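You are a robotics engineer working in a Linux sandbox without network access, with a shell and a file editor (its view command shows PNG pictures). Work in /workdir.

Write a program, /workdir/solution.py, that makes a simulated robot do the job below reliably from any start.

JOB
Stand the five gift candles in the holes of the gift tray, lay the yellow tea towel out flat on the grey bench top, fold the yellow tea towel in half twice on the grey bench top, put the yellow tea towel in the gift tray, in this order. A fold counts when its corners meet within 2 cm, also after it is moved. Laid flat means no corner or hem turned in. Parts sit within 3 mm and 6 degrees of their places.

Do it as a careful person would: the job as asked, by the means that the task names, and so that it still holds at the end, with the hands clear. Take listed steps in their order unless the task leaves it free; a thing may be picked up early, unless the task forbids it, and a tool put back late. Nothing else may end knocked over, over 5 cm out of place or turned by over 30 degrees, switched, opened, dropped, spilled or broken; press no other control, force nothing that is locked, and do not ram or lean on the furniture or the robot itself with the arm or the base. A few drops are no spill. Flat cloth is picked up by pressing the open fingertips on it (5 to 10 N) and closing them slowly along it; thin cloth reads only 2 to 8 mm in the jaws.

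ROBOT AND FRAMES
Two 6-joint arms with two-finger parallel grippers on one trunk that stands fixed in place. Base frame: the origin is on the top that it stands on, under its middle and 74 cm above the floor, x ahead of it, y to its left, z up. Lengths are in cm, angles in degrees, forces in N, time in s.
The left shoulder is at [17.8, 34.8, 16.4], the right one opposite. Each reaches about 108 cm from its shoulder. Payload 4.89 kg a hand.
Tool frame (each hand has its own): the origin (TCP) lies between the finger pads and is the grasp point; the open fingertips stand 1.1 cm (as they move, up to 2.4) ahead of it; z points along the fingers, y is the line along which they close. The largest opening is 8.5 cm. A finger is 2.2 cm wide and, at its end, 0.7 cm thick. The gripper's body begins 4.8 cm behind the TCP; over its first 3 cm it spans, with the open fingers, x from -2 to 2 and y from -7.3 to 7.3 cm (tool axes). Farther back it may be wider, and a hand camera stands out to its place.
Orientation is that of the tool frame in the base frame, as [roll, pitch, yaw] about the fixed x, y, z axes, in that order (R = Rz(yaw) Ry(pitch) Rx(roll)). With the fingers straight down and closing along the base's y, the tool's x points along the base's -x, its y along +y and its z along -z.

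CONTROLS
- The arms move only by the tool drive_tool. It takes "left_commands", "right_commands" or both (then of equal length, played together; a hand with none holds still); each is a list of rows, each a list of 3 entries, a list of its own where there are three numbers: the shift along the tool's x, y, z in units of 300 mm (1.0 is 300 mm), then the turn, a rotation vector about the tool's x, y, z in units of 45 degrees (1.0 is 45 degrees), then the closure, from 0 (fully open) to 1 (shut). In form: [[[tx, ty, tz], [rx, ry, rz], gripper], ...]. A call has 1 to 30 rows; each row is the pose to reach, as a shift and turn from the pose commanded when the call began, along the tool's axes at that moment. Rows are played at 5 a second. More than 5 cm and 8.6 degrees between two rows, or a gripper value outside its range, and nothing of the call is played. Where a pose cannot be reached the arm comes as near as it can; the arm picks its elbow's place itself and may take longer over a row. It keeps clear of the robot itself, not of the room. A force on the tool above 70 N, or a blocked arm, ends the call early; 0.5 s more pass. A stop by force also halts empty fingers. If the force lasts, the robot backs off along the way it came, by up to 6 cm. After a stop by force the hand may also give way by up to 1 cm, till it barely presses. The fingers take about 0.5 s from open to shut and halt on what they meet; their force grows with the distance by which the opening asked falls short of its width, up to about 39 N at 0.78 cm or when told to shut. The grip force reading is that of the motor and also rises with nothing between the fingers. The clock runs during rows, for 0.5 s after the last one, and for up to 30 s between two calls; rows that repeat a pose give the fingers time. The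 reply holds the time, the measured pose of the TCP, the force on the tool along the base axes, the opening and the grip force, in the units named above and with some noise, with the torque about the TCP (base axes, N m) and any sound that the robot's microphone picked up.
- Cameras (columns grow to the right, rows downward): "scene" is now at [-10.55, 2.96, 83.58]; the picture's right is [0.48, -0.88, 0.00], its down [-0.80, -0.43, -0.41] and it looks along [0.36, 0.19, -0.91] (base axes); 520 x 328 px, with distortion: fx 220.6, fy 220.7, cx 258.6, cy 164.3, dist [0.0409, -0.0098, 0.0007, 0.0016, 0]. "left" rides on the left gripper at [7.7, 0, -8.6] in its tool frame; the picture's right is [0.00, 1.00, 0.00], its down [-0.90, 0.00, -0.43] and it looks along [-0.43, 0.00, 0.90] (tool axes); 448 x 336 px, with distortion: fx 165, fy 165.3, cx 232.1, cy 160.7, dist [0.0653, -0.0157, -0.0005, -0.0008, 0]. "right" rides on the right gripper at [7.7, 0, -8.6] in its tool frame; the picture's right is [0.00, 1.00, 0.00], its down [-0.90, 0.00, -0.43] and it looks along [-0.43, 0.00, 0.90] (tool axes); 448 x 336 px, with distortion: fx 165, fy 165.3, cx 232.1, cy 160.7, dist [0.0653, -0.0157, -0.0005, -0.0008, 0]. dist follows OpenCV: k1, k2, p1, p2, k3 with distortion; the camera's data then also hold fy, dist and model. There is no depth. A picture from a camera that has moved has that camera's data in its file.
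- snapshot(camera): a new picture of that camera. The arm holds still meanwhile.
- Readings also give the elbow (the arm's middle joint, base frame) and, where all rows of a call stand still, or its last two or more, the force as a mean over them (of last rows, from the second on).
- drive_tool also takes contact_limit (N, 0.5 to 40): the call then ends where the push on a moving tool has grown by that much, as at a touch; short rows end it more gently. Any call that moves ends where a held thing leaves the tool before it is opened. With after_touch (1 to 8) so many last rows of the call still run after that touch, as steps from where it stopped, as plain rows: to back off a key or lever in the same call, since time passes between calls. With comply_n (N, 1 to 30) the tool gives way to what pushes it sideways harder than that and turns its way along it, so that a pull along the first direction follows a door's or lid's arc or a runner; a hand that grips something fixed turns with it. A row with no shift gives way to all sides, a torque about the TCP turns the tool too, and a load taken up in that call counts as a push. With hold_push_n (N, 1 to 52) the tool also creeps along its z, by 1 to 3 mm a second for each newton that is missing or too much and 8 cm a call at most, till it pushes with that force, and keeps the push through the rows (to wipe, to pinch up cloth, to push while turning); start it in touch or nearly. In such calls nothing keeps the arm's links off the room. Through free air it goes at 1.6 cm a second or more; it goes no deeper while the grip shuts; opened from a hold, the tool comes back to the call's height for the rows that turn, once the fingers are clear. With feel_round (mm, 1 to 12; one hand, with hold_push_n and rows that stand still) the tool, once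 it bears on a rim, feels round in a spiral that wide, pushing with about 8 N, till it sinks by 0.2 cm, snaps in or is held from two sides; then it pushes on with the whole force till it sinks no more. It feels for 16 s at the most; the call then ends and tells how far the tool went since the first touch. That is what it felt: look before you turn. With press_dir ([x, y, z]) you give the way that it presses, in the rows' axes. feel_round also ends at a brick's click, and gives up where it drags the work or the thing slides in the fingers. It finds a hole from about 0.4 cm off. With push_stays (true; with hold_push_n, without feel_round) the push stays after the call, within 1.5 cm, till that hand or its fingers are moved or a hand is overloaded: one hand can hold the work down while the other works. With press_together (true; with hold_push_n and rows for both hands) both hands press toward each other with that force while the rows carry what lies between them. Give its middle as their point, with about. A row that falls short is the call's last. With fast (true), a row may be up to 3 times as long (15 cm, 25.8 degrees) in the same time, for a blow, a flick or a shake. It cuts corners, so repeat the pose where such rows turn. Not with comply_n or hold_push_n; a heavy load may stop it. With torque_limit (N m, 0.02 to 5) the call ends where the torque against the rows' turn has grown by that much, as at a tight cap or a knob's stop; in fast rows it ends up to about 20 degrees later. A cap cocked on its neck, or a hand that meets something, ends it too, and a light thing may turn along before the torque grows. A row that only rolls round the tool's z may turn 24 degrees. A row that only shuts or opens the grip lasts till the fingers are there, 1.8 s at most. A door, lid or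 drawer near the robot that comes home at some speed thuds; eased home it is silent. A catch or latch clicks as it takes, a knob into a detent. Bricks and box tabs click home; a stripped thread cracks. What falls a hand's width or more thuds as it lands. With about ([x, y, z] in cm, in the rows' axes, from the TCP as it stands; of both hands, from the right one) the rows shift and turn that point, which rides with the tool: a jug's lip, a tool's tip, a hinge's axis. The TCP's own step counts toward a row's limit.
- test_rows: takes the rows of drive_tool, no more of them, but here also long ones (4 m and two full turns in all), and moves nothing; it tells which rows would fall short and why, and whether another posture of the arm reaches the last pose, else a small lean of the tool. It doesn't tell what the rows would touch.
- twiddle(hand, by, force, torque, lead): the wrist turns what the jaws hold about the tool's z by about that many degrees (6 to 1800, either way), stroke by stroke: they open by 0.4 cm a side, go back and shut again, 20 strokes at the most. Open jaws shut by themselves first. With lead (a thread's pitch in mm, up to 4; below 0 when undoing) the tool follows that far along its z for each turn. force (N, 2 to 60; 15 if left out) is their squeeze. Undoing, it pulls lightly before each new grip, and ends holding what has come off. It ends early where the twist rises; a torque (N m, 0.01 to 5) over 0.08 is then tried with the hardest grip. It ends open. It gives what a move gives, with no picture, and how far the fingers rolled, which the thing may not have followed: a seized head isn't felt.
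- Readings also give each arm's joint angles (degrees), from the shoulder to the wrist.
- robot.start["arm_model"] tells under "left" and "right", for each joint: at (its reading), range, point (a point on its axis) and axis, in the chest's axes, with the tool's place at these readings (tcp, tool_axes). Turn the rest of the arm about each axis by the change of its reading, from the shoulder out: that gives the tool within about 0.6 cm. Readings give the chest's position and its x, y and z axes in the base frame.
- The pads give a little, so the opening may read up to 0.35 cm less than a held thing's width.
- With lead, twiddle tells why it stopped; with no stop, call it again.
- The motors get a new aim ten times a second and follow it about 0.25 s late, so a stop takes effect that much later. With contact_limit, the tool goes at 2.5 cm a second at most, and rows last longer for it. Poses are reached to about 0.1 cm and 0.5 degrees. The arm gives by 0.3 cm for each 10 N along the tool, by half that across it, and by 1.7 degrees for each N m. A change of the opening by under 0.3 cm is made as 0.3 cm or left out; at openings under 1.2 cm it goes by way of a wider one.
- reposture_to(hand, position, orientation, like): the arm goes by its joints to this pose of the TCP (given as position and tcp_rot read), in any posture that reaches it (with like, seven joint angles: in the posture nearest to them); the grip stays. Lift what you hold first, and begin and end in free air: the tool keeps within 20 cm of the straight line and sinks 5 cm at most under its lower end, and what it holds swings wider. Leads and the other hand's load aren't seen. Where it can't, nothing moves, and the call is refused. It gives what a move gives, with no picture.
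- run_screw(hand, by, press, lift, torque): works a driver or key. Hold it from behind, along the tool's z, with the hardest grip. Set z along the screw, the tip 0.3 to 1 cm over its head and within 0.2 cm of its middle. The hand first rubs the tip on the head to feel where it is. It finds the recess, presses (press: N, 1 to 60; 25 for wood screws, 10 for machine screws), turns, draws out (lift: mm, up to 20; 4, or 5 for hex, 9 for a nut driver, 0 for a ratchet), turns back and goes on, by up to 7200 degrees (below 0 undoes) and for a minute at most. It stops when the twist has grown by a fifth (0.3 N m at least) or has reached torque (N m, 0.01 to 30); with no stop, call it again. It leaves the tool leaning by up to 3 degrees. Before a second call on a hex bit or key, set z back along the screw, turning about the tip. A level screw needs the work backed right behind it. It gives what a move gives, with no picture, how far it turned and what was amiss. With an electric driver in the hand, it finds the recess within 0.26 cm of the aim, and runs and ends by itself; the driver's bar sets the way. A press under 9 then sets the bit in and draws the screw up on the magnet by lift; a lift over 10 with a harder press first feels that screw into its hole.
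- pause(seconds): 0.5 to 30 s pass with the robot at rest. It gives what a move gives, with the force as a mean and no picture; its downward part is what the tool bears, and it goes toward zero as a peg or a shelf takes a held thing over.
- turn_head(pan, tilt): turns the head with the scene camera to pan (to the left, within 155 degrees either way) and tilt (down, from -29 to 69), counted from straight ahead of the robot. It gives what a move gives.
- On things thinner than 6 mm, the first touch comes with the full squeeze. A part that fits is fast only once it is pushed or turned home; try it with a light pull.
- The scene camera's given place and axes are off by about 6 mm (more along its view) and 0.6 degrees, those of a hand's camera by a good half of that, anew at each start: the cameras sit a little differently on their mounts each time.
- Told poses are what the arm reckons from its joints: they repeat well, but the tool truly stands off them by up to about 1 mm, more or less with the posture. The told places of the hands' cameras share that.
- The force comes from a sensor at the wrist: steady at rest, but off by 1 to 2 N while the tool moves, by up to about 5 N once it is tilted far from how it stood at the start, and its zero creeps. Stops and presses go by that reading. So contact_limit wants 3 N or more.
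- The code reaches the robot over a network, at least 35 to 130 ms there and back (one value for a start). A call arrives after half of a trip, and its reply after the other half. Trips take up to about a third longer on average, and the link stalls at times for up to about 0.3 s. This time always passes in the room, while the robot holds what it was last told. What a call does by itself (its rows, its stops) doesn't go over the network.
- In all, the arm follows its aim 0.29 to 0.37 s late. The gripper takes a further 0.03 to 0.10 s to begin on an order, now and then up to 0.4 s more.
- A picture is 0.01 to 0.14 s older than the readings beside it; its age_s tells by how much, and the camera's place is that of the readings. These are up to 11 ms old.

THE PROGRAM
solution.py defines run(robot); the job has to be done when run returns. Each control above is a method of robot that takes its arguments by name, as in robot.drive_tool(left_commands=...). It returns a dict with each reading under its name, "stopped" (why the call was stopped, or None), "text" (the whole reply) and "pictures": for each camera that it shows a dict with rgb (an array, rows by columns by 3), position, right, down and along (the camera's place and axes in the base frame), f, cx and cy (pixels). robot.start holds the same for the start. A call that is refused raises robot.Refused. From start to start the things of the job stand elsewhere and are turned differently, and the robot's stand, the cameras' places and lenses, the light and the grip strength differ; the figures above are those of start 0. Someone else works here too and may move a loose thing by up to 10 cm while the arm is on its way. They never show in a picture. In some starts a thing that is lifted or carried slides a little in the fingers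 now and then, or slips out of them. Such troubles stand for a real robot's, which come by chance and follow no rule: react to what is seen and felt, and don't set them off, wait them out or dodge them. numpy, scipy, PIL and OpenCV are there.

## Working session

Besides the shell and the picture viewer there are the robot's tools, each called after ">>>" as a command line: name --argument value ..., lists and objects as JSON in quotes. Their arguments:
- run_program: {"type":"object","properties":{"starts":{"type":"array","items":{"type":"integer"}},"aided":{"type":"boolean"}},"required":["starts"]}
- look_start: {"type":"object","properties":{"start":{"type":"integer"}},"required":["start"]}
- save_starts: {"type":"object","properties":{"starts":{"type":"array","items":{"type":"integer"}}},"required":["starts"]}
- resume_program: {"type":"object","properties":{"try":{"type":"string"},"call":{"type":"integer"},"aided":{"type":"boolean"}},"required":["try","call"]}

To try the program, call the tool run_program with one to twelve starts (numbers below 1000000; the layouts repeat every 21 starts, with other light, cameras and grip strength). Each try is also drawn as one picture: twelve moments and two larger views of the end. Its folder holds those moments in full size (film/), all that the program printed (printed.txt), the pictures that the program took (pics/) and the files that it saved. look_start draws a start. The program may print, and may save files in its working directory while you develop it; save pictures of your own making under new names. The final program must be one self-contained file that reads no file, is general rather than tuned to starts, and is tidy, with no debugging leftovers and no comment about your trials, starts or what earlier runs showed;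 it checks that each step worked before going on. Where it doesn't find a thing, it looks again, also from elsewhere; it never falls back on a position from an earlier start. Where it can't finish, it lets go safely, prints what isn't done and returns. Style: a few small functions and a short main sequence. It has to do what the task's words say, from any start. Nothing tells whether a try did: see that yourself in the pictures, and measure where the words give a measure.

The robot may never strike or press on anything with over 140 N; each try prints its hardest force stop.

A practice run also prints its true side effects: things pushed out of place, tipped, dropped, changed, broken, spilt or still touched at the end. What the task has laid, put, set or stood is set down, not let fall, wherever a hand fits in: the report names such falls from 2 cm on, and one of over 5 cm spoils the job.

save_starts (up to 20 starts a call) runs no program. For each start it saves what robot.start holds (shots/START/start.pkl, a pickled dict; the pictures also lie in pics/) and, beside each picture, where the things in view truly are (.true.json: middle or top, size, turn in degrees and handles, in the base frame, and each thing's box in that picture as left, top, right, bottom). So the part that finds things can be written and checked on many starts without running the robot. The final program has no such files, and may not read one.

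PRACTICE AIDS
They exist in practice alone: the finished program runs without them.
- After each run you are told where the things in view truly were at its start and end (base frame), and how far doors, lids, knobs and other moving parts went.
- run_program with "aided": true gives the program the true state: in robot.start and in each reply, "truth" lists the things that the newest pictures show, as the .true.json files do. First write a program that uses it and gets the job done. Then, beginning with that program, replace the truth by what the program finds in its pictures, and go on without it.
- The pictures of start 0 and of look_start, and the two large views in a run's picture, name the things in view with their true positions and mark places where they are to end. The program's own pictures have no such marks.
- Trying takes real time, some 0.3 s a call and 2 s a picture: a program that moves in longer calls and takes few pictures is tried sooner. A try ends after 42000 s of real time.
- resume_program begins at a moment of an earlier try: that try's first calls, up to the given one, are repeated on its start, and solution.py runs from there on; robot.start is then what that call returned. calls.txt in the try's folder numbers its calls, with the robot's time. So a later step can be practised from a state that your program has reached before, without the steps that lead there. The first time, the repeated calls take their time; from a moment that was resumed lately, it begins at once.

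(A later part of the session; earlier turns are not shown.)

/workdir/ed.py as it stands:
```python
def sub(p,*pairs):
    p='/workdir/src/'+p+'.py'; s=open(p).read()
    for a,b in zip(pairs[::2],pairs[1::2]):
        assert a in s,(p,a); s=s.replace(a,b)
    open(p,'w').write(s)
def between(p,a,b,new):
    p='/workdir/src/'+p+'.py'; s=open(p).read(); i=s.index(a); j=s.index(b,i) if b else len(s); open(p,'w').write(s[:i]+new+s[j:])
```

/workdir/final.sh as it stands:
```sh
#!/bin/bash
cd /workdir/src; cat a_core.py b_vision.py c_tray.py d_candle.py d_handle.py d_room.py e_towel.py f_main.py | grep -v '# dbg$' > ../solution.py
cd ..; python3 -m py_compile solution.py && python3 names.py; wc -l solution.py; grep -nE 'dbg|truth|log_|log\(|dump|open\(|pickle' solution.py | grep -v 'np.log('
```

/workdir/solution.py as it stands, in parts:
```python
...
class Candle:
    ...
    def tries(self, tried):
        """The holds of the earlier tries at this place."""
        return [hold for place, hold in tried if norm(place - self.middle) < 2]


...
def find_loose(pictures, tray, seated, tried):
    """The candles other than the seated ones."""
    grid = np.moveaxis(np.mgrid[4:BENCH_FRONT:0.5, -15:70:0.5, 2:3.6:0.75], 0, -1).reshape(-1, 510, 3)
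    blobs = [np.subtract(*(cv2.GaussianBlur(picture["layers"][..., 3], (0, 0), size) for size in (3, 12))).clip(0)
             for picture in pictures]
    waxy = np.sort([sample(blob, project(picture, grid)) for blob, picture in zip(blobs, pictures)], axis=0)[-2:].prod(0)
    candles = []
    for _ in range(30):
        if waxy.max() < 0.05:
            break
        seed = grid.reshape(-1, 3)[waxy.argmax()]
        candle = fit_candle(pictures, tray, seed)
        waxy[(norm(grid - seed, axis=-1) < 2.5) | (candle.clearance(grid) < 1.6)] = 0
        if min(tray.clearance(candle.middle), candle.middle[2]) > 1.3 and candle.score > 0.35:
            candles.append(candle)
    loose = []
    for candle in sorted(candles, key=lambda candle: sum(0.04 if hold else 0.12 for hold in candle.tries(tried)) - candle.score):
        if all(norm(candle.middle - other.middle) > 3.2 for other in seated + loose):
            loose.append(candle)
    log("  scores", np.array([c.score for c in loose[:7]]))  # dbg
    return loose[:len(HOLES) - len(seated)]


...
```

```bash
cd /workdir; PYTHONPATH=/workdir python3 - <<'E'
from ed import *
sub('d_candle','''    for candle in sorted(candles, key=lambda candle: sum(0.04 if hold else 0.12 for hold in candle.tries(tried)) - candle.score):
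''','''    for candle in sorted(candles, key=lambda c: sum(0.04 if hold else 0.12 for hold in c.tries(tried)) - c.score):
''')
E
./final.sh; cp solution.py bak/final_086.py; cp -r src bak/src_086; awk '{ if (length($0)>125) n++ } END {print n+0, "lines >125"}' solution.py; grep -n "dbg\|log(" solution.py | grep -v np.log; cat stages.py; (SOL=bak/final_084.py python3 stages.py 084 320 323; cp v/a.png v/s1.png; SOL=bak/final_084.py python3 stages.py 084 325 331; cp v/a.png v/s2.png) 2>&1 | tail -40
```

```text
undefined set()
unused set()
1361 solution.py
5 lines >125
import sys,glob,numpy as np
from rp import *
from multiprocessing import Pool
def one(r):
    allp=pictures(r); ps=[p for p in allp if is_survey(p)][-11:]; T=[]
    for p in ps:
        t=S.Towel(p,S.find_tray(p)); T.append((p,t,*kind(t)))
    i=max(k for k,x in enumerate(T) if x[2]==1 and x[3]<3)
    j=min(k for k,x in enumerate(T) if k>i and x[2]==3)
    f=min((k for k in range(max(i-4,0),i)),key=lambda k:T[k][3]+9*(T[k][2]!=0))
    return [(draw(T[k][1],False),f"{r[-3:]} c{T[k][0]['call']} {T[k][3]:.1f}") for k in (f,i,j)]
if __name__=='__main__':
    out=sum(Pool(2).map(one,[f'runs/{sys.argv[1]}_start{n}' for n in range(int(sys.argv[2]),int(sys.argv[3])+1)]),[])
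    mont([a for a,b in out],'v/a.png',9,0.68,[b for a,b in out]); print([b for a,b in out])
['320 c608 0.6', '320 c636 0.5', '320 c676 0.7', '321 c372 0.4', '321 c391 0.6', '321 c428 0.7', '322 c511 0.9', '322 c542 0.6', '322 c582 0.7', '323 c382 0.6', '323 c417 0.6', '323 c456 0.8']
['325 c305 0.6', '325 c334 0.7', '325 c384 0.9', '326 c268 0.7', '326 c290 0.6', '326 c327 0.5', '327 c499 0.6', '327 c539 0.7', '327 c576 0.8', '328 c257 0.6', '328 c297 0.7', '328 c334 0.8', '329 c290 0.6', '329 c309 0.9', '329 c346 0.6', '330 c495 0.5', '330 c532 0.6', '330 c569 0.8', '331 c260 0.6', '331 c300 0.7', '331 c337 0.9']
```

>>> run_program --starts '[343,344,345,346,347,348,349,350,351,352,353,354]'

```text
start 343: the program ran to its end; ended at 1056 s after 430 calls; force stops 0; side effects: none; picture: runs/086_start343/film.png
truly, at the start (base frame, cm): gift tray middle [30.9, 15.0, 1.5], turned 129.0 degrees; gift candle middle [51.8, 48.6, 3.5], turned -171.0 degrees; gift candle middle [43.8, 45.7, 3.5], turned 98.0 degrees; gift candle middle [37.1, 44.7, 3.5], turned 98.0 degrees; gift candle middle [30.4, 43.7, 3.5], turned 98.0 degrees; gift candle middle [19.5, 42.5, 3.0], turned -173.0 degrees; yellow tea towel middle [30.2, -16.4, 2.1], its own corners [[18.7, -20.4, 0.1], [26.0, -14.0, 0.1], [28.5, -10.2, 2.6], [48.0, -25.6, 1.9]], 27% lying open; grey bench top top [15.7, -10.4, 0.0], turned -90.0 degrees; gift tray top [32.8, 12.7, 0.5], turned 129.0 degrees; tealight pack middle [49.2, -46.8, 1.0], turned 93.0 degrees; green t-shirt middle [15.7, 69.3, 3.6], its own corners (two of the hem, then the upper outer ends) [[23.6, 69.0, 0.3], [16.1, 67.1, 0.2], [13.8, 79.3, 0.1], [21.6, 62.2, 0.3]], the middle of its top edge [6.3, 74.6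, 0.2], 18% lying open; candle board middle [37.1, 44.7, 0.5], turned 98.0 degrees; birthday candle pack middle [41.4, -46.8, 0.9], turned 93.0 degrees; matchbox middle [33.8, -46.8, 0.8], turned 93.0 degrees
truly, at the end (base frame, cm): gift tray middle [31.6, 15.0, 1.5], turned 128.0 degrees; gift candle middle [29.3, 27.9, 3.1], turned 117.0 degrees; gift candle middle [34.3, 31.7, 3.1], turned 62.0 degrees; gift candle middle [24.5, 24.1, 3.1], turned -59.0 degrees; gift candle middle [19.6, 20.2, 3.1], turned 38.0 degrees; gift candle middle [14.8, 16.4, 3.1], turned 139.0 degrees; yellow tea towel middle [32.8, 12.8, 0.9], its own corners [[28.7, -1.0, 0.9], [29.3, -1.0, 0.9], [28.9, -0.9, 1.1], [28.1, -0.8, 0.9]], 27% lying open; grey bench top top [15.7, -10.4, 0.0], turned -90.0 degrees; gift tray top [33.4, 12.7, 0.5], turned 128.0 degrees; tealight pack middle [49.2, -46.8, 1.0], turned 93.0 degrees; birthday candle pack middle [41.4, -46.8, 0.9], turned 93.0 degrees; green mailer right inner wall middle [39.5, -58.6, 0.2], turned to 0.0 degrees (shut 90.0, open 0.0); green mailer right wall top middle [39.5, -62.1, 0.2], turned to 0.0 degrees (shut 90.0, open 0.0); matchbox middle [33.8, -46.8, 0.8], turned 93.0 degrees; green mailer right front ear middle [48.6, -66.7, 0.2], turned to -0.0 degrees (shut 90.0, open 0.0); green mailer right outer wall middle [39.5, -65.7, 0.2], turned to -0.0 degrees (shut 90.0, open 0.0)
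truly, parts that move: green mailer right inner wall turns from 90 (shut) to 0 (open) degrees: 0 at the start, 0 to 0 on the way, 0 at the end; green mailer right wall top turns from 90 (shut) to 0 (open) degrees: 0 at the start, 0 to 0 on the way, 0 at the end; green mailer right front ear turns from 90 (shut) to 0 (open) degrees: -0 at the start, -0 to -0 on the way, -0 at the end; green mailer right outer wall turns from 90 (shut) to 0 (open) degrees: -0 at the start, -0 to -0 on the way, -0 at the end; green mailer right lid wing turns from 90 (shut) to 0 (open) degrees: 0 at the start, 0 to 0 on the way, 0 at the end; green mailer right back ear turns from 90 (shut) to 0 (open) degrees: 0 at the start, 0 to 0 on the way, 0 at the end
Looking at the candles anew: stopped in row 5 (left hand): the held thing left the tool; the commanded pose is now the measured one

start 344: the program ran to its end; ended at 1101 s after 441 calls; force stops 0; side effects: none; picture: runs/086_start344/film.png
truly, at the start (base frame, cm): gift tray middle [32.8, 16.5, 1.5], turned 13.0 degrees; gift candle middle [50.1, 51.8, 1.9], turned -178.0 degrees; gift candle middle [43.3, 44.2, 3.5], turned 92.0 degrees; gift candle middle [32.6, 36.3, 1.9], turned -172.0 degrees; gift candle middle [33.3, 46.9, 3.5], turned 30.0 degrees; yellow tea towel middle [39.0, -12.2, 1.9], its own corners [[27.7, -14.7, 0.1], [35.7, -9.7, 0.1], [36.9, -3.5, 0.1], [51.8, -25.4, 0.1]], 25% lying open; grey bench top top [15.7, -10.3, 0.0], turned -90.0 degrees; gift tray top [29.9, 15.8, 0.5], turned 13.0 degrees; candle board middle [36.5, 44.0, 0.5], turned 92.0 degrees; tealight pack middle [49.2, -46.8, 1.0], turned 93.0 degrees; birthday candle pack middle [41.4, -46.8, 0.9],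 turned 93.0 degrees; matchbox middle [33.8, -46.8, 0.8], turned 93.0 degrees
truly, at the end (base frame, cm): gift tray middle [32.7, 16.5, 1.5], turned 13.0 degrees; gift candle middle [43.9, 19.0, 3.1], turned 84.0 degrees; gift candle middle [45.3, 13.0, 3.1], turned 67.0 degrees; gift candle middle [46.8, 7.0, 3.1], turned 144.0 degrees; gift candle middle [42.6, 25.1, 3.1], turned -7.0 degrees; gift candle middle [41.1, 31.2, 3.1], turned 125.0 degrees; yellow tea towel middle [29.8, 15.5, 0.9], its own corners [[40.5, 5.6, 0.6], [40.1, 5.8, 1.4], [40.7, 6.1, 1.4], [40.4, 5.7, 0.8]], 26% lying open; grey bench top top [15.7, -10.3, 0.0], turned -90.0 degrees; gift tray top [29.9, 15.8, 0.5], turned 13.0 degrees; tealight pack middle [49.2, -46.8, 1.0], turned 93.0 degrees; birthday candle pack middle [41.4, -46.8, 0.9], turned 93.0 degrees; green mailer right inner wall middle [39.5, -58.6, 0.2], turned to 0.0 degrees (shut 90.0, open 0.0); green mailer right wall top middle [39.5, -62.1, 0.2], turned to 0.0 degrees (shut 90.0, open 0.0); matchbox middle [33.8, -46.8, 0.8], turned 93.0 degrees; green mailer right front ear middle [48.6, -66.7, 0.2], turned to -0.0 degrees (shut 90.0, open 0.0); green mailer right outer wall middle [39.5, -65.7, 0.2], turned to -0.0 degrees (shut 90.0, open 0.0)
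truly, parts that move: green mailer right inner wall turns from 90 (shut) to 0 (open) degrees: 0 at the start, 0 to 0 on the way, 0 at the end; green mailer right front ear turns from 90 (shut) to 0 (open) degrees: -0 at the start, -0 to -0 on the way, -0 at the end; green mailer right wall top turns from 90 (shut) to 0 (open) degrees: 0 at the start, 0 to 0 on the way, 0 at the end; green mailer right outer wall turns from 90 (shut) to 0 (open) degrees: -0 at the start, -0 to -0 on the way, -0 at the end; green mailer right lid wing turns from 90 (shut) to 0 (open) degrees: 0 at the start, 0 to 0 on the way, 0 at the end; green mailer right back ear turns from 90 (shut) to 0 (open) degrees: 0 at the start, 0 to 0 on the way, 0 at the end

start 345: the program ran to its end; ended at 963 s after 370 calls; force stops 0; side effects: none; picture: runs/086_start345/film.png
truly, at the start (base frame, cm): gift tray middle [33.4, 17.9, 1.5], turned 13.0 degrees; gift candle middle [38.5, 52.5, 1.9], turned 4.0 degrees; gift candle middle [41.4, 38.8, 3.1], turned 169.0 degrees; gift candle middle [28.2, 37.3, 1.9], turned -177.0 degrees; gift candle middle [30.1, 46.8, 3.5], turned 93.0 degrees; gift candle middle [22.8, 53.2, 1.9], turned -8.0 degrees; yellow tea towel middle [33.7, -16.8, 2.0], its own corners [[23.5, -23.9, 0.1], [28.8, -15.7, 0.1], [29.3, -8.9, 0.8], [51.0, -20.7, 0.1]], 23% lying open; grey bench top top [15.7, -10.4, 0.0], turned -90.0 degrees; gift tray top [30.6, 17.2, 0.5], turned 13.0 degrees; tealight pack middle [49.2, -46.8, 1.0], turned 93.0 degrees; birthday candle pack middle [41.4, -46.8, 0.9], turned 93.0 degrees; green t-shirt middle [15.7, 69.3, 3.6], its own corners (two of the hem, then the upper outer ends) [[23.6, 69.0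, 0.3], [16.1, 67.1, 0.2], [13.8, 79.3, 0.1], [21.6, 62.2, 0.3]], the middle of its top edge [6.3, 74.6, 0.2], 18% lying open; matchbox middle [33.8, -46.8, 0.8], turned 93.0 degrees; candle board middle [35.5, 44.2, 0.5], turned 90.0 degrees
truly, at the end (base frame, cm): gift tray middle [33.5, 17.7, 1.5], turned 13.0 degrees; gift candle middle [44.6, 20.2, 3.1], turned -106.0 degrees; gift candle middle [46.1, 14.1, 3.1], turned 67.0 degrees; gift candle middle [42.1, 32.2, 3.1], turned 120.0 degrees; gift candle middle [43.4, 26.2, 3.1], turned 58.0 degrees; gift candle middle [47.4, 8.1, 3.1], turned -118.0 degrees; yellow tea towel middle [30.5, 16.7, 0.9], its own corners [[41.2, 7.0, 0.8], [41.4, 7.1, 0.9], [41.0, 6.9, 1.1], [41.1, 7.0, 0.6]], 27% lying open; grey bench top top [15.7, -10.4, 0.0], turned -90.0 degrees; gift tray top [30.7, 17.1, 0.5], turned 13.0 degrees; tealight pack middle [49.2, -46.8, 1.0], turned 93.0 degrees; birthday candle pack middle [41.4, -46.8, 0.9], turned 93.0 degrees; green mailer right inner wall middle [39.5, -58.6, 0.2], turned to 0.0 degrees (shut 90.0, open 0.0); green mailer right wall top middle [39.5, -62.1, 0.2], turned to 0.0 degrees (shut 90.0, open 0.0); matchbox middle [33.8, -46.8, 0.8], turned 93.0 degrees; green mailer right front ear middle [48.6, -66.7, 0.2], turned to -0.0 degrees (shut 90.0, open 0.0); green mailer right outer wall middle [39.5, -65.7, 0.2], turned to -0.0 degrees (shut 90.0, open 0.0)
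truly, parts that move: green mailer right inner wall turns from 90 (shut) to 0 (open) degrees: 0 at the start, 0 to 0 on the way, 0 at the end; green mailer right wall top turns from 90 (shut) to 0 (open) degrees: 0 at the start, 0 to 0 on the way, 0 at the end; green mailer right front ear turns from 90 (shut) to 0 (open) degrees: -0 at the start, -0 to -0 on the way, -0 at the end; green mailer right outer wall turns from 90 (shut) to 0 (open) degrees: -0 at the start, -0 to -0 on the way, -0 at the end; green mailer right back ear turns from 90 (shut) to 0 (open) degrees: 0 at the start, 0 to 0 on the way, 0 at the end; green mailer front wall turns from 90 (shut) to 0 (open) degrees: 0 at the start, 0 to 0 on the way, 0 at the end; green mailer right lid wing turns from 90 (shut) to 0 (open) degrees: 0 at the start, 0 to 0 on the way, 0 at the end

start 346: the program ran to its end; ended at 1044 s after 425 calls; force stops 0; side effects: none; picture: runs/086_start346/film.png
truly, at the start (base frame, cm): gift tray middle [26.8, 16.3, 1.5], turned 12.0 degrees; gift candle middle [48.6, 44.0, 3.5], turned 86.0 degrees; gift candle middle [41.8, 52.4, 1.9], turned -7.0 degrees; gift candle middle [37.2, 38.1, 3.0], turned -165.0 degrees; gift candle middle [17.5, 56.4, 1.9], turned -115.0 degrees; yellow tea towel middle [40.4, -10.0, 2.1], its own corners [[28.6, -13.4, 0.1], [36.1, -7.0, 0.1], [37.3, -2.3, 0.1], [55.2, -20.2, 0.1]], 25% lying open; grey bench top top [15.7, -10.4, 0.0], turned -90.0 degrees; gift tray top [23.9, 15.7, 0.5], turned 12.0 degrees; candle board middle [35.0, 44.9, 0.5], turned 86.0 degrees
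truly, at the end (base frame, cm): gift tray middle [26.8, 16.3, 1.5], turned 12.0 degrees; gift candle middle [36.8, 24.7, 3.1], turned 62.0 degrees; gift candle middle [38.1, 18.5, 3.1], turned -15.0 degrees; gift candle middle [40.5, 6.4, 3.1], turned -100.0 degrees; gift candle middle [39.3, 12.5, 3.1], turned -167.0 degrees; gift candle middle [35.6, 30.7, 3.1], turned 138.0 degrees; yellow tea towel middle [23.6, 15.3, 0.9], its own corners [[34.2, 5.2, 0.9], [34.4, 5.7, 0.9], [34.0, 5.5, 1.1], [33.7, 5.2, 0.7]], 27% lying open; grey bench top top [15.7, -10.4, 0.0], turned -90.0 degrees; gift tray top [23.9, 15.7, 0.5], turned 12.0 degrees; tealight pack middle [49.2, -46.8, 1.0], turned 93.0 degrees; birthday candle pack middle [41.4, -46.8, 0.9], turned 93.0 degrees; green mailer right inner wall middle [39.5, -58.6, 0.2], turned to 0.0 degrees (shut 90.0, open 0.0); green mailer right wall top middle [39.5, -62.1, 0.2], turned to 0.0 degrees (shut 90.0, open 0.0); matchbox middle [33.8, -46.8, 0.8], turned 93.0 degrees; green mailer right front ear middle [48.6, -66.7, 0.2], turned to -0.0 degrees (shut 90.0, open 0.0); green mailer right outer wall middle [39.5, -65.7, 0.2], turned to -0.0 degrees (shut 90.0, open 0.0)
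truly, parts that move: green mailer right inner wall turns from 90 (shut) to 0 (open) degrees: 0 at the start, 0 to 0 on the way, 0 at the end; green mailer right wall top turns from 90 (shut) to 0 (open) degrees: 0 at the start, 0 to 0 on the way, 0 at the end; green mailer right front ear turns from 90 (shut) to 0 (open) degrees: -0 at the start, -0 to -0 on the way, -0 at the end; green mailer right outer wall turns from 90 (shut) to 0 (open) degrees: -0 at the start, -0 to -0 on the way, -0 at the end; green mailer right lid wing turns from 90 (shut) to 0 (open) degrees: 0 at the start, 0 to 0 on the way, 0 at the end; green mailer right back ear turns from 90 (shut) to 0 (open) degrees: 0 at the start, 0 to 0 on the way, 0 at the end

start 347: the program ran to its end; ended at 2924 s after 1166 calls; force stops 0; side effects: none; picture: runs/086_start347/film.png
truly, at the start (base frame, cm): gift tray middle [35.2, 17.5, 1.5], turned 10.0 degrees; gift candle middle [48.9, 43.3, 3.5], turned 82.0 degrees; gift candle middle [42.2, 44.2, 3.5], turned 82.0 degrees; gift candle middle [35.4, 45.2, 3.5], turned 82.0 degrees; gift candle middle [28.7, 46.2, 3.5], turned 82.0 degrees; gift candle middle [20.3, 48.5, 3.5], turned -130.0 degrees; yellow tea towel middle [39.7, -8.3, 2.2], its own corners [[28.4, -13.7, 0.1], [34.9, -6.3, 0.1], [38.4, -4.1, 3.4], [53.6, -9.2, 0.1]], 20% lying open; grey bench top top [15.7, -10.3, 0.0], turned -90.0 degrees; gift tray top [32.3, 17.0, 0.5], turned 10.0 degrees; green t-shirt middle [15.6, 69.3, 3.6], its own corners (two of the hem, then the upper outer ends) [[23.6, 69.0, 0.3], [16.1, 67.1, 0.2], [13.8, 79.3, 0.1], [21.6, 62.2, 0.3]], the middle of its top edge [6.3, 74.7, 0.2], 18% lying open; candle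 board middle [35.4, 45.2, 0.5], turned 82.0 degrees
truly, at the end (base frame, cm): gift tray middle [35.9, 17.4, 1.5], turned 10.0 degrees; gift candle middle [46.2, 25.6, 3.1], turned 58.0 degrees; gift candle middle [48.4, 13.3, 3.1], turned 58.0 degrees; gift candle middle [47.3, 19.4, 3.1], turned 58.0 degrees; gift candle middle [49.4, 7.1, 3.1], turned -99.0 degrees; gift candle middle [45.2, 31.6, 3.1], turned -130.0 degrees; yellow tea towel middle [32.9, 16.2, 0.8], its own corners [[43.5, 6.3, 0.8], [43.1, 6.2, 0.7], [42.8, 5.7, 0.6], [43.1, 6.3, 1.0]], 27% lying open; grey bench top top [15.7, -10.3, 0.0], turned -90.0 degrees; gift tray top [33.0, 16.9, 0.5], turned 10.0 degrees; tealight pack middle [49.2, -46.8, 1.0], turned 93.0 degrees; birthday candle pack middle [41.4, -46.8, 0.9], turned 93.0 degrees; green mailer right inner wall middle [39.5, -58.6, 0.2], turned to 0.0 degrees (shut 90.0, open 0.0); green mailer right wall top middle [39.5, -62.1, 0.2], turned to 0.0 degrees (shut 90.0, open 0.0); matchbox middle [33.8, -46.8, 0.8], turned 93.0 degrees; green mailer right front ear middle [48.6, -66.7, 0.2], turned to -0.0 degrees (shut 90.0, open 0.0); green mailer right outer wall middle [39.5, -65.7, 0.2], turned to -0.0 degrees (shut 90.0, open 0.0)
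truly, parts that move: green mailer right inner wall turns from 90 (shut) to 0 (open) degrees: 0 at the start, 0 to 0 on the way, 0 at the end; green mailer right front ear turns from 90 (shut) to 0 (open) degrees: -0 at the start, -0 to -0 on the way, -0 at the end; green mailer right wall top turns from 90 (shut) to 0 (open) degrees: 0 at the start, 0 to 0 on the way, 0 at the end; green mailer right outer wall turns from 90 (shut) to 0 (open) degrees: -0 at the start, -0 to -0 on the way, -0 at the end; green mailer right lid wing turns from 90 (shut) to 0 (open) degrees: 0 at the start, 0 to 0 on the way, 0 at the end; green mailer right back ear turns from 90 (shut) to 0 (open) degrees: 0 at the start, 0 to 0 on the way, 0 at the end
Spreading the towel anew: the fingers don't get hold of the towel's corners
Spreading the towel anew: the fingers don't get hold of the towel's corners
Starting over with the towel: the towel is not in the fingers
Starting over with the towel: the towel's corners don't meet

start 348: the program ran to its end; ended at 1513 s after 650 calls; force stops 0; side effects: none; picture: runs/086_start348/film.png
truly, at the start (base frame, cm): gift tray middle [31.1, 16.7, 1.5], turned 110.0 degrees; gift candle middle [48.6, 44.9, 3.5], turned 90.0 degrees; gift candle middle [41.8, 44.9, 3.5], turned 90.0 degrees; gift candle middle [35.0, 44.8, 3.5], turned 90.0 degrees; gift candle middle [27.7, 36.9, 1.9], turned -178.0 degrees; gift candle middle [17.5, 47.2, 3.1], turned -131.0 degrees; yellow tea towel middle [34.3, -16.0, 1.7], its own corners [[23.4, -21.2, 0.1], [29.2, -14.3, 0.1], [32.0, 0.5, 0.2], [52.7, -23.8, 0.1]], 30% lying open; grey bench top top [15.7, -10.3, 0.0], turned -90.0 degrees; gift tray top [32.1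, 14.0, 0.5], turned 110.0 degrees; tealight pack middle [49.2, -46.8, 1.0], turned 93.0 degrees; birthday candle pack middle [41.4, -46.8, 0.9], turned 93.0 degrees; green t-shirt middle [15.6, 69.3, 3.6], its own corners (two of the hem, then the upper outer ends) [[23.6, 69.0, 0.3], [16.1, 67.1, 0.2], [13.8, 79.3, 0.1], [21.6, 62.2, 0.3]], the middle of its top edge [6.3, 74.7, 0.2], 18% lying open; candle board middle [35.0, 44.8, 0.5], turned 90.0 degrees
truly, at the end (base frame, cm): gift tray middle [31.2, 16.7, 1.5], turned 109.0 degrees; gift candle middle [33.2, 29.6, 3.1], turned 4.0 degrees; gift candle middle [27.4, 27.5, 3.1], turned 41.0 degrees; gift candle middle [39.1, 31.7, 3.1], turned 67.0 degrees; gift candle middle [21.5, 25.5, 3.1], turned -3.0 degrees; gift candle middle [15.7, 23.5, 3.1], turned -145.0 degrees; yellow tea towel middle [31.9, 14.3, 0.9], its own corners [[23.4, 2.7, 1.1], [23.6, 2.7, 0.6], [23.6, 2.3, 0.7], [23.8, 2.3, 1.0]], 27% lying open; grey bench top top [15.7, -10.3, 0.0], turned -90.0 degrees; gift tray top [32.2, 14.0, 0.5], turned 109.0 degrees; tealight pack middle [49.2, -46.8, 1.0], turned 93.0 degrees; birthday candle pack middle [41.4, -46.8, 0.9], turned 93.0 degrees; green mailer right inner wall middle [39.5, -58.6, 0.2], turned to 0.0 degrees (shut 90.0, open 0.0); green mailer right wall top middle [39.5, -62.1, 0.2], turned to 0.0 degrees (shut 90.0, open 0.0); matchbox middle [33.8, -46.8, 0.8], turned 93.0 degrees; green mailer right front ear middle [48.6, -66.7, 0.2], turned to -0.0 degrees (shut 90.0, open 0.0); green mailer right outer wall middle [39.5, -65.7, 0.2], turned to -0.0 degrees (shut 90.0, open 0.0)
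truly, parts that move: green mailer right inner wall turns from 90 (shut) to 0 (open) degrees: 0 at the start, 0 to 0 on the way, 0 at the end; green mailer right front ear turns from 90 (shut) to 0 (open) degrees: -0 at the start, -0 to -0 on the way, -0 at the end; green mailer right outer wall turns from 90 (shut) to 0 (open) degrees: -0 at the start, -0 to -0 on the way, -0 at the end; green mailer right back ear turns from 90 (shut) to 0 (open) degrees: 0 at the start, 0 to 0 on the way, 0 at the end; green mailer right wall top turns from 90 (shut) to 0 (open) degrees: 0 at the start, 0 to 0 on the way, 0 at the end; green mailer right lid wing turns from 90 (shut) to 0 (open) degrees: 0 at the start, 0 to 0 on the way, 0 at the end
Looking at the candles anew: stopped in row 5 (left hand): the held thing left the tool; the commanded pose is now the measured one
Looking at the candles anew: a pose is out of reach
Looking at the candles anew: the way to the candle is blocked
Looking at the candles anew: a pose is out of reach
Looking at the candles anew: the way to the candle is blocked
Spreading the towel anew: stopped in row 1 (left hand): the held thing left the tool; the commanded pose is now the measured one

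start 349: the program ran to its end; ended at 1046 s after 442 calls; force stops 0; side effects: none; picture: runs/086_start349/film.png
truly, at the start (base frame, cm): gift tray middle [33.1, 18.2, 1.5], turned 107.0 degrees; gift candle middle [50.0, 41.5, 3.5], turned -55.0 degrees; gift candle middle [41.6, 52.8, 1.9], turned 1.0 degrees; gift candle middle [35.5, 44.2, 3.5], turned 90.0 degrees; gift candle middle [28.7, 44.2, 3.5], turned 90.0 degrees; gift candle middle [17.3, 51.8, 1.9], turned 27.0 degrees; yellow tea towel middle [35.2, -13.9, 1.9], its own corners [[23.8, -19.1, 0.1], [30.4, -12.2, 0.1], [30.7, -6.3, 0.1], [53.3, -19.6, 0.1]], 26% lying open; grey bench top top [15.7, -10.3, 0.0], turned -90.0 degrees; gift tray top [34.0, 15.4, 0.5], turned 107.0 degrees; green t-shirt middle [15.6, 69.3, 3.6], its own corners (two of the hem, then the upper outer ends) [[23.6, 69.0, 0.3], [16.1, 67.1, 0.2], [13.8, 79.3, 0.1], [21.6, 62.2, 0.3]], the middle of its top edge [6.3, 74.7, 0.2], 18% lying open; tealight pack middle [49.2, -46.8, 1.0], turned 93.0 degrees; candle board middle [35.5, 44.2, 0.5], turned 90.0 degrees; birthday candle pack middle [41.4, -46.8, 0.9], turned 93.0 degrees; matchbox middle [33.8, -46.8, 0.8], turned 93.0 degrees
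truly, at the end (base frame, cm): gift tray middle [33.2, 18.1, 1.5], turned 107.0 degrees; gift candle middle [35.8, 30.9, 3.1], turned -140.0 degrees; gift candle middle [23.9, 27.4, 3.1], turned -21.0 degrees; gift candle middle [41.8, 32.6, 3.1], turned 77.0 degrees; gift candle middle [29.9, 29.2, 3.1], turned 30.0 degrees; gift candle middle [18.0, 25.6, 3.1], turned 35.0 degrees; yellow tea towel middle [33.5, 15.8, 0.9], its own corners [[24.5, 4.4, 0.9], [25.1, 4.1, 1.0], [25.0, 4.3, 1.1], [24.3, 4.7, 0.8]], 27% lying open; grey bench top top [15.7, -10.3, 0.0], turned -90.0 degrees; gift tray top [34.0, 15.3, 0.5], turned 107.0 degrees; tealight pack middle [49.2, -46.8, 1.0], turned 93.0 degrees; birthday candle pack middle [41.4, -46.8, 0.9], turned 93.0 degrees; green mailer right inner wall middle [39.5, -58.6, 0.2], turned to 0.0 degrees (shut 90.0, open 0.0); green mailer right wall top middle [39.5, -62.1, 0.2], turned to 0.0 degrees (shut 90.0, open 0.0); matchbox middle [33.8, -46.8, 0.8], turned 93.0 degrees; green mailer right front ear middle [48.6, -66.7, 0.2], turned to -0.0 degrees (shut 90.0, open 0.0); green mailer right outer wall middle [39.5, -65.7, 0.2], turned to -0.0 degrees (shut 90.0, open 0.0)
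truly, parts that move: green mailer right inner wall turns from 90 (shut) to 0 (open) degrees: 0 at the start, 0 to 0 on the way, 0 at the end; green mailer right wall top turns from 90 (shut) to 0 (open) degrees: 0 at the start, 0 to 0 on the way, 0 at the end; green mailer right front ear turns from 90 (shut) to 0 (open) degrees: -0 at the start, -0 to -0 on the way, -0 at the end; green mailer right outer wall turns from 90 (shut) to 0 (open) degrees: -0 at the start, -0 to -0 on the way, -0 at the end; green mailer right back ear turns from 90 (shut) to 0 (open) degrees: 0 at the start, 0 to 0 on the way, 0 at the end; green mailer right lid wing turns from 90 (shut) to 0 (open) degrees: 0 at the start, 0 to 0 on the way, 0 at the end
Looking at the candles anew: the candle has been moved

start 350: the program ran to its end; ended at 1159 s after 473 calls; force stops 0; side effects: none; picture: runs/086_start350/film.png
truly, at the start (base frame, cm): gift tray middle [34.6, 19.3, 1.5], turned 88.0 degrees; gift candle middle [45.5, 45.5, 3.5], turned 93.0 degrees; gift candle middle [38.7, 45.1, 3.5], turned 93.0 degrees; gift candle middle [31.9, 44.8, 3.5], turned 93.0 degrees; gift candle middle [22.2, 41.2, 3.5], turned 132.0 degrees; gift candle middle [19.1, 52.2, 1.9], turned 0.0 degrees; yellow tea towel middle [33.3, -10.8, 1.9], its own corners [[23.7, -18.2, 0.1], [28.9, -9.3, 0.1], [28.8, 2.5, 2.8], [49.8, -11.5, 0.1]], 23% lying open; grey bench top top [15.7, -10.3, 0.0], turned -90.0 degrees; gift tray top [34.5, 16.4, 0.5], turned 88.0 degrees; green t-shirt middle [15.6, 69.3, 3.6], its own corners (two of the hem, then the upper outer ends) [[23.6, 69.0, 0.3], [16.1, 67.1, 0.2], [13.8, 79.3, 0.1], [21.6, 62.2, 0.3]], the middle of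 its top edge [6.3, 74.7, 0.2], 18% lying open; candle board middle [31.9, 44.8, 0.5], turned 93.0 degrees
truly, at the end (base frame, cm): gift tray middle [34.7, 19.5, 1.5], turned 88.0 degrees; gift candle middle [35.0, 30.9, 3.1], turned 130.0 degrees; gift candle middle [41.1, 30.9, 3.1], turned 129.0 degrees; gift candle middle [28.8, 31.2, 3.1], turned 9.0 degrees; gift candle middle [22.5, 31.4, 3.1], turned 109.0 degrees; gift candle middle [47.3, 30.7, 3.1], turned 145.0 degrees; yellow tea towel middle [34.2, 17.1, 0.9], its own corners [[22.1, 8.8, 1.0], [22.2, 9.2, 0.8], [22.2, 9.2, 0.7], [22.2, 9.5, 1.5]], 26% lying open; grey bench top top [15.7, -10.3, 0.0], turned -90.0 degrees; gift tray top [34.6, 16.6, 0.5], turned 88.0 degrees; tealight pack middle [49.2, -46.8, 1.0], turned 93.0 degrees; birthday candle pack middle [41.4, -46.8, 0.9], turned 93.0 degrees; green mailer right inner wall middle [39.5, -58.6, 0.2], turned to 0.0 degrees (shut 90.0, open 0.0); green mailer right wall top middle [39.5, -62.1, 0.2], turned to 0.0 degrees (shut 90.0, open 0.0); matchbox middle [33.8, -46.8, 0.8], turned 93.0 degrees; green mailer right front ear middle [48.6, -66.7, 0.2], turned to -0.0 degrees (shut 90.0, open 0.0); green mailer right outer wall middle [39.5, -65.7, 0.2], turned to -0.0 degrees (shut 90.0, open 0.0)
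truly, parts that move: green mailer right inner wall turns from 90 (shut) to 0 (open) degrees: 0 at the start, 0 to 0 on the way, 0 at the end; green mailer right wall top turns from 90 (shut) to 0 (open) degrees: 0 at the start, 0 to 0 on the way, 0 at the end; green mailer right front ear turns from 90 (shut) to 0 (open) degrees: -0 at the start, -0 to -0 on the way, -0 at the end; green mailer right outer wall turns from 90 (shut) to 0 (open) degrees: -0 at the start, -0 to -0 on the way, -0 at the end; green mailer right back ear turns from 90 (shut) to 0 (open) degrees: 0 at the start, 0 to 0 on the way, 0 at the end; green mailer right lid wing turns from 90 (shut) to 0 (open) degrees: 0 at the start, 0 to 0 on the way, 0 at the end

start 351: the program ran to its end; ended at 1002 s after 407 calls; force stops 0; side effects: none; picture: runs/086_start351/film.png
truly, at the start (base frame, cm): gift tray middle [32.8, 16.5, 1.5], turned 78.0 degrees; gift candle middle [52.8, 47.4, 2.6], turned 155.0 degrees; gift candle middle [44.1, 47.9, 3.5], turned -168.0 degrees; gift candle middle [32.9, 47.8, 3.5], turned 102.0 degrees; gift candle middle [20.0, 42.9, 3.5], turned -81.0 degrees; gift candle middle [19.4, 53.1, 1.9], turned 7.0 degrees; yellow tea towel middle [31.7, -9.8, 2.1], its own corners [[21.9, -17.9, 0.1], [27.2, -9.5, 0.1], [27.1, -4.6, 0.1], [46.6, -15.7, 0.1]], 23% lying open; grey bench top top [15.7, -10.4, 0.0], turned -90.0 degrees; gift tray top [32.1, 13.6, 0.5], turned 78.0 degrees; green t-shirt middle [15.7, 69.3, 3.6], its own corners (two of the hem, then the upper outer ends) [[23.6, 69.0, 0.3], [16.1, 67.1, 0.2], [13.8, 79.3, 0.1], [21.6, 62.2, 0.3]], the middle of its top edge [6.3, 74.6, 0.2], 18% lying open; candle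 board middle [32.9, 47.8, 0.5], turned 102.0 degrees; tealight pack middle [49.2, -46.8, 1.0], turned 93.0 degrees; birthday candle pack middle [41.4, -46.8, 0.9], turned 93.0 degrees; matchbox middle [33.8, -46.8, 0.8], turned 93.0 degrees
truly, at the end (base frame, cm): gift tray middle [32.9, 16.6, 1.5], turned 78.0 degrees; gift candle middle [47.6, 25.2, 3.1], turned 119.0 degrees; gift candle middle [35.5, 27.9, 3.1], turned -158.0 degrees; gift candle middle [41.5, 26.5, 3.1], turned 124.0 degrees; gift candle middle [23.3, 30.5, 3.1], turned -128.0 degrees; gift candle middle [29.4, 29.2, 3.1], turned 63.0 degrees; yellow tea towel middle [32.2, 14.4, 0.8], its own corners [[18.8, 8.7, 0.8], [18.9, 8.4, 0.9], [19.3, 8.8, 1.1], [19.0, 8.9, 0.6]], 27% lying open; grey bench top top [15.7, -10.4, 0.0], turned -90.0 degrees; gift tray top [32.3, 13.8, 0.5], turned 78.0 degrees; tealight pack middle [49.2, -46.8, 1.0], turned 93.0 degrees; birthday candle pack middle [41.4, -46.8, 0.9], turned 93.0 degrees; green mailer right inner wall middle [39.5, -58.6, 0.2], turned to 0.0 degrees (shut 90.0, open 0.0); matchbox middle [33.8, -46.8, 0.8], turned 93.0 degrees; green mailer right wall top middle [39.5, -62.1, 0.2], turned to 0.0 degrees (shut 90.0, open 0.0); green mailer right front ear middle [48.6, -66.7, 0.2], turned to -0.0 degrees (shut 90.0, open 0.0); green mailer right outer wall middle [39.5, -65.7, 0.2], turned to -0.0 degrees (shut 90.0, open 0.0)
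truly, parts that move: green mailer right inner wall turns from 90 (shut) to 0 (open) degrees: 0 at the start, 0 to 0 on the way, 0 at the end; green mailer right wall top turns from 90 (shut) to 0 (open) degrees: 0 at the start, 0 to 0 on the way, 0 at the end; green mailer right front ear turns from 90 (shut) to 0 (open) degrees: -0 at the start, -0 to -0 on the way, -0 at the end; green mailer right outer wall turns from 90 (shut) to 0 (open) degrees: -0 at the start, -0 to -0 on the way, -0 at the end; green mailer front wall turns from 90 (shut) to 0 (open) degrees: 0 at the start, 0 to 0 on the way, 0 at the end; green mailer right lid wing turns from 90 (shut) to 0 (open) degrees: 0 at the start, 0 to 0 on the way, 0 at the end; green mailer right back ear turns from 90 (shut) to 0 (open) degrees: 0 at the start, 0 to 0 on the way, 0 at the end

start 352: the program ran to its end; ended at 1533 s after 627 calls; force stops 0; side effects: none; picture: runs/086_start352/film.png
truly, at the start (base frame, cm): gift tray middle [29.6, 17.6, 1.5], turned 80.0 degrees; gift candle middle [50.3, 44.1, 3.5], turned 22.0 degrees; gift candle middle [44.7, 47.3, 3.5], turned 88.0 degrees; gift candle middle [39.0, 47.5, 3.5], turned -55.0 degrees; gift candle middle [31.5, 44.7, 3.5], turned -26.0 degrees; gift candle middle [24.7, 39.6, 2.6], turned 20.0 degrees; yellow tea towel middle [32.0, -9.2, 2.0], its own corners [[20.8, -14.7, 0.1], [27.3, -7.3, 0.1], [31.5, -3.3, 1.7], [49.4, -15.4, 0.1]], 25% lying open; grey bench top top [15.7, -10.4, 0.0], turned -90.0 degrees; gift tray top [29.1, 14.7, 0.5], turned 80.0 degrees; green t-shirt middle [15.7, 69.3, 3.6], its own corners (two of the hem, then the upper outer ends) [[23.6, 69.0, 0.3], [16.1, 67.1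, 0.2], [13.8, 79.3, 0.1], [21.6, 62.2, 0.3]], the middle of its top edge [6.3, 74.6, 0.2], 18% lying open; candle board middle [37.9, 47.5, 0.5], turned 88.0 degrees; tealight pack middle [49.2, -46.8, 1.0], turned 93.0 degrees; birthday candle pack middle [41.4, -46.8, 0.9], turned 93.0 degrees; matchbox middle [33.8, -46.8, 0.8], turned 93.0 degrees
truly, at the end (base frame, cm): gift tray middle [30.0, 17.8, 1.5], turned 79.0 degrees; gift candle middle [32.1, 29.0, 3.1], turned -57.0 degrees; gift candle middle [44.3, 26.8, 3.1], turned 99.0 degrees; gift candle middle [38.1, 27.9, 3.1], turned -24.0 degrees; gift candle middle [26.0, 30.2, 3.1], turned -86.0 degrees; gift candle middle [19.9, 31.3, 3.1], turned -27.0 degrees; yellow tea towel middle [29.4, 15.2, 0.9], its own corners [[16.7, 9.4, 1.3], [16.2, 9.3, 0.6], [16.3, 9.3, 0.8], [16.5, 8.4, 1.5]], 26% lying open; grey bench top top [15.7, -10.4, 0.0], turned -90.0 degrees; gift tray top [29.4, 14.9, 0.5], turned 79.0 degrees; tealight pack middle [49.2, -46.8, 1.0], turned 93.0 degrees; birthday candle pack middle [41.4, -46.8, 0.9], turned 93.0 degrees; green mailer right inner wall middle [39.5, -58.6, 0.2], turned to 0.0 degrees (shut 90.0, open 0.0); green mailer right wall top middle [39.5, -62.1, 0.2], turned to 0.0 degrees (shut 90.0, open 0.0); matchbox middle [33.8, -46.8, 0.8], turned 93.0 degrees; green mailer right front ear middle [48.6, -66.7, 0.2], turned to -0.0 degrees (shut 90.0, open 0.0); green mailer right outer wall middle [39.5, -65.7, 0.2], turned to -0.0 degrees (shut 90.0, open 0.0)
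truly, parts that move: green mailer right inner wall turns from 90 (shut) to 0 (open) degrees: 0 at the start, 0 to 0 on the way, 0 at the end; green mailer right wall top turns from 90 (shut) to 0 (open) degrees: 0 at the start, 0 to 0 on the way, 0 at the end; green mailer right front ear turns from 90 (shut) to 0 (open) degrees: -0 at the start, -0 to -0 on the way, -0 at the end; green mailer right outer wall turns from 90 (shut) to 0 (open) degrees: -0 at the start, -0 to -0 on the way, -0 at the end; green mailer right lid wing turns from 90 (shut) to 0 (open) degrees: 0 at the start, 0 to 0 on the way, 0 at the end; green mailer right back ear turns from 90 (shut) to 0 (open) degrees: 0 at the start, 0 to 0 on the way, 0 at the end
Starting over with the towel: the towel does not slide to the bench's edge

start 353: the program ran to its end; ended at 1368 s after 546 calls; force stops 0; side effects: none; picture: runs/086_start353/film.png
truly, at the start (base frame, cm): gift tray middle [30.2, 19.7, 1.5], turned 101.0 degrees; gift candle middle [48.8, 44.6, 3.5], turned 90.0 degrees; gift candle middle [42.0, 44.5, 3.5], turned 90.0 degrees; gift candle middle [35.8, 52.6, 1.9], turned -178.0 degrees; gift candle middle [27.7, 43.7, 3.5], turned 142.0 degrees; gift candle middle [21.6, 44.4, 3.5], turned 90.0 degrees; yellow tea towel middle [32.2, -14.5, 2.0], its own corners [[21.5, -19.4, 0.1], [27.7, -12.0, 0.1], [30.4, 1.8, 0.1], [48.7, -18.0, 0.1]], 24% lying open; grey bench top top [15.7, -10.4, 0.0], turned -90.0 degrees; gift tray top [30.8, 16.8, 0.5], turned 101.0 degrees; tealight pack middle [49.2, -46.8, 1.0], turned 93.0 degrees; birthday candle pack middle [41.4, -46.8, 0.9], turned 93.0 degrees; green t-shirt middle [15.7, 69.3, 3.6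], its own corners (two of the hem, then the upper outer ends) [[23.6, 69.0, 0.3], [16.1, 67.1, 0.2], [13.8, 79.3, 0.1], [21.6, 62.2, 0.3]], the middle of its top edge [6.3, 74.6, 0.2], 18% lying open; candle board middle [35.2, 44.5, 0.5], turned 90.0 degrees; matchbox middle [33.8, -46.8, 0.8], turned 93.0 degrees
truly, at the end (base frame, cm): gift tray middle [30.3, 19.7, 1.5], turned 100.0 degrees; gift candle middle [34.4, 32.1, 3.1], turned -6.0 degrees; gift candle middle [28.2, 31.1, 3.1], turned 30.0 degrees; gift candle middle [16.0, 29.0, 3.1], turned -124.0 degrees; gift candle middle [40.5, 33.3, 3.1], turned 105.0 degrees; gift candle middle [22.1, 30.1, 3.1], turned 78.0 degrees; yellow tea towel middle [30.1, 17.3, 0.9], its own corners [[20.2, 7.1, 1.5], [19.7, 7.4, 0.6], [20.0, 6.7, 0.8], [20.4, 6.6, 1.5]], 26% lying open; grey bench top top [15.7, -10.4, 0.0], turned -90.0 degrees; gift tray top [30.8, 16.9, 0.5], turned 100.0 degrees; tealight pack middle [49.2, -46.8, 1.0], turned 93.0 degrees; birthday candle pack middle [41.4, -46.8, 0.9], turned 93.0 degrees; green mailer right inner wall middle [39.5, -58.6, 0.2], turned to 0.0 degrees (shut 90.0, open 0.0); green mailer right wall top middle [39.5, -62.1, 0.2], turned to 0.0 degrees (shut 90.0, open 0.0); matchbox middle [33.8, -46.8, 0.8], turned 93.0 degrees; green mailer right front ear middle [48.6, -66.7, 0.2], turned to -0.0 degrees (shut 90.0, open 0.0); green mailer right outer wall middle [39.5, -65.7, 0.2], turned to -0.0 degrees (shut 90.0, open 0.0)
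truly, parts that move: green mailer right inner wall turns from 90 (shut) to 0 (open) degrees: 0 at the start, 0 to 0 on the way, 0 at the end; green mailer right wall top turns from 90 (shut) to 0 (open) degrees: 0 at the start, 0 to 0 on the way, 0 at the end; green mailer right front ear turns from 90 (shut) to 0 (open) degrees: -0 at the start, -0 to -0 on the way, -0 at the end; green mailer right outer wall turns from 90 (shut) to 0 (open) degrees: -0 at the start, -0 to -0 on the way, -0 at the end; green mailer right lid wing turns from 90 (shut) to 0 (open) degrees: 0 at the start, 0 to 0 on the way, 0 at the end; green mailer right back ear turns from 90 (shut) to 0 (open) degrees: 0 at the start, 0 to 0 on the way, 0 at the end
Spreading the towel anew: stopped in row 1 (right hand): the held thing left the tool; the commanded pose is now the measured one

start 354: the program ran to its end; ended at 1762 s after 692 calls; force stops 0; side effects: none; picture: runs/086_start354/film.png
truly, at the start (base frame, cm): gift tray middle [34.8, 15.4, 1.5], turned 89.0 degrees; gift candle middle [48.7, 43.9, 3.5], turned 155.0 degrees; gift candle middle [41.5, 47.8, 3.5], turned 174.0 degrees; gift candle middle [34.9, 43.7, 3.5], turned 71.0 degrees; gift candle middle [25.0, 44.3, 3.5], turned 115.0 degrees; gift candle middle [18.7, 47.8, 2.6], turned -18.0 degrees; yellow tea towel middle [32.0, -15.4, 1.8], its own corners [[20.3, -19.8, 0.1], [27.3, -13.2, 0.1], [30.6, -0.6, 2.5], [48.4, -24.4, 0.1]], 27% lying open; grey bench top top [15.7, -10.4, 0.0], turned -90.0 degrees; gift tray top [34.8, 12.5, 0.5], turned 89.0 degrees; tealight pack middle [49.2, -46.8, 1.0], turned 93.0 degrees; green t-shirt middle [15.7, 69.3, 3.6], its own corners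 (two of the hem, then the upper outer ends) [[23.6, 69.0, 0.3], [16.1, 67.1, 0.2], [13.8, 79.3, 0.1], [21.6, 62.2, 0.3]], the middle of its top edge [6.3, 74.6, 0.2], 18% lying open; birthday candle pack middle [41.4, -46.8, 0.9], turned 93.0 degrees; candle board middle [33.3, 43.4, 0.5], turned 101.0 degrees; matchbox middle [33.8, -46.8, 0.8], turned 93.0 degrees
truly, at the end (base frame, cm): gift tray middle [34.9, 15.5, 1.5], turned 89.0 degrees; gift candle middle [47.6, 26.8, 3.1], turned -165.0 degrees; gift candle middle [41.4, 26.8, 3.1], turned -151.0 degrees; gift candle middle [29.0, 27.1, 3.1], turned -27.0 degrees; gift candle middle [35.2, 27.0, 3.1], turned 68.0 degrees; gift candle middle [22.8, 27.2, 3.1], turned -54.0 degrees; yellow tea towel middle [34.4, 12.9, 0.9], its own corners [[22.3, 4.8, 0.6], [23.0, 5.0, 1.4], [22.8, 4.5, 1.2], [22.5, 4.7, 1.2]], 25% lying open; grey bench top top [15.7, -10.4, 0.0], turned -90.0 degrees; gift tray top [34.9, 12.6, 0.5], turned 89.0 degrees; tealight pack middle [49.2, -46.8, 1.0], turned 93.0 degrees; birthday candle pack middle [41.4, -46.8, 0.9], turned 93.0 degrees; green mailer right inner wall middle [39.5, -58.6, 0.2], turned to 0.0 degrees (shut 90.0, open 0.0); green mailer right wall top middle [39.5, -62.1, 0.2], turned to 0.0 degrees (shut 90.0, open 0.0); matchbox middle [33.8, -46.8, 0.8], turned 93.0 degrees; green mailer right front ear middle [48.6, -66.7, 0.2], turned to -0.0 degrees (shut 90.0, open 0.0); green mailer right outer wall middle [39.5, -65.7, 0.2], turned to -0.0 degrees (shut 90.0, open 0.0)
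truly, parts that move: green mailer right inner wall turns from 90 (shut) to 0 (open) degrees: 0 at the start, 0 to 0 on the way, 0 at the end; green mailer right wall top turns from 90 (shut) to 0 (open) degrees: 0 at the start, 0 to 0 on the way, 0 at the end; green mailer right front ear turns from 90 (shut) to 0 (open) degrees: -0 at the start, -0 to -0 on the way, -0 at the end; green mailer right outer wall turns from 90 (shut) to 0 (open) degrees: -0 at the start, -0 to -0 on the way, -0 at the end; green mailer right back ear turns from 90 (shut) to 0 (open) degrees: 0 at the start, 0 to 0 on the way, 0 at the end; green mailer right lid wing turns from 90 (shut) to 0 (open) degrees: 0 at the start, 0 to 0 on the way, 0 at the end
Looking at the candles anew: stopped in row 5 (left hand): the held thing left the tool; the commanded pose is now the measured one
Spreading the towel anew: stopped in row 20 (left hand): the held thing left the tool; the commanded pose is now the measured one
Spreading the towel anew: the towel is not in the fingers
```

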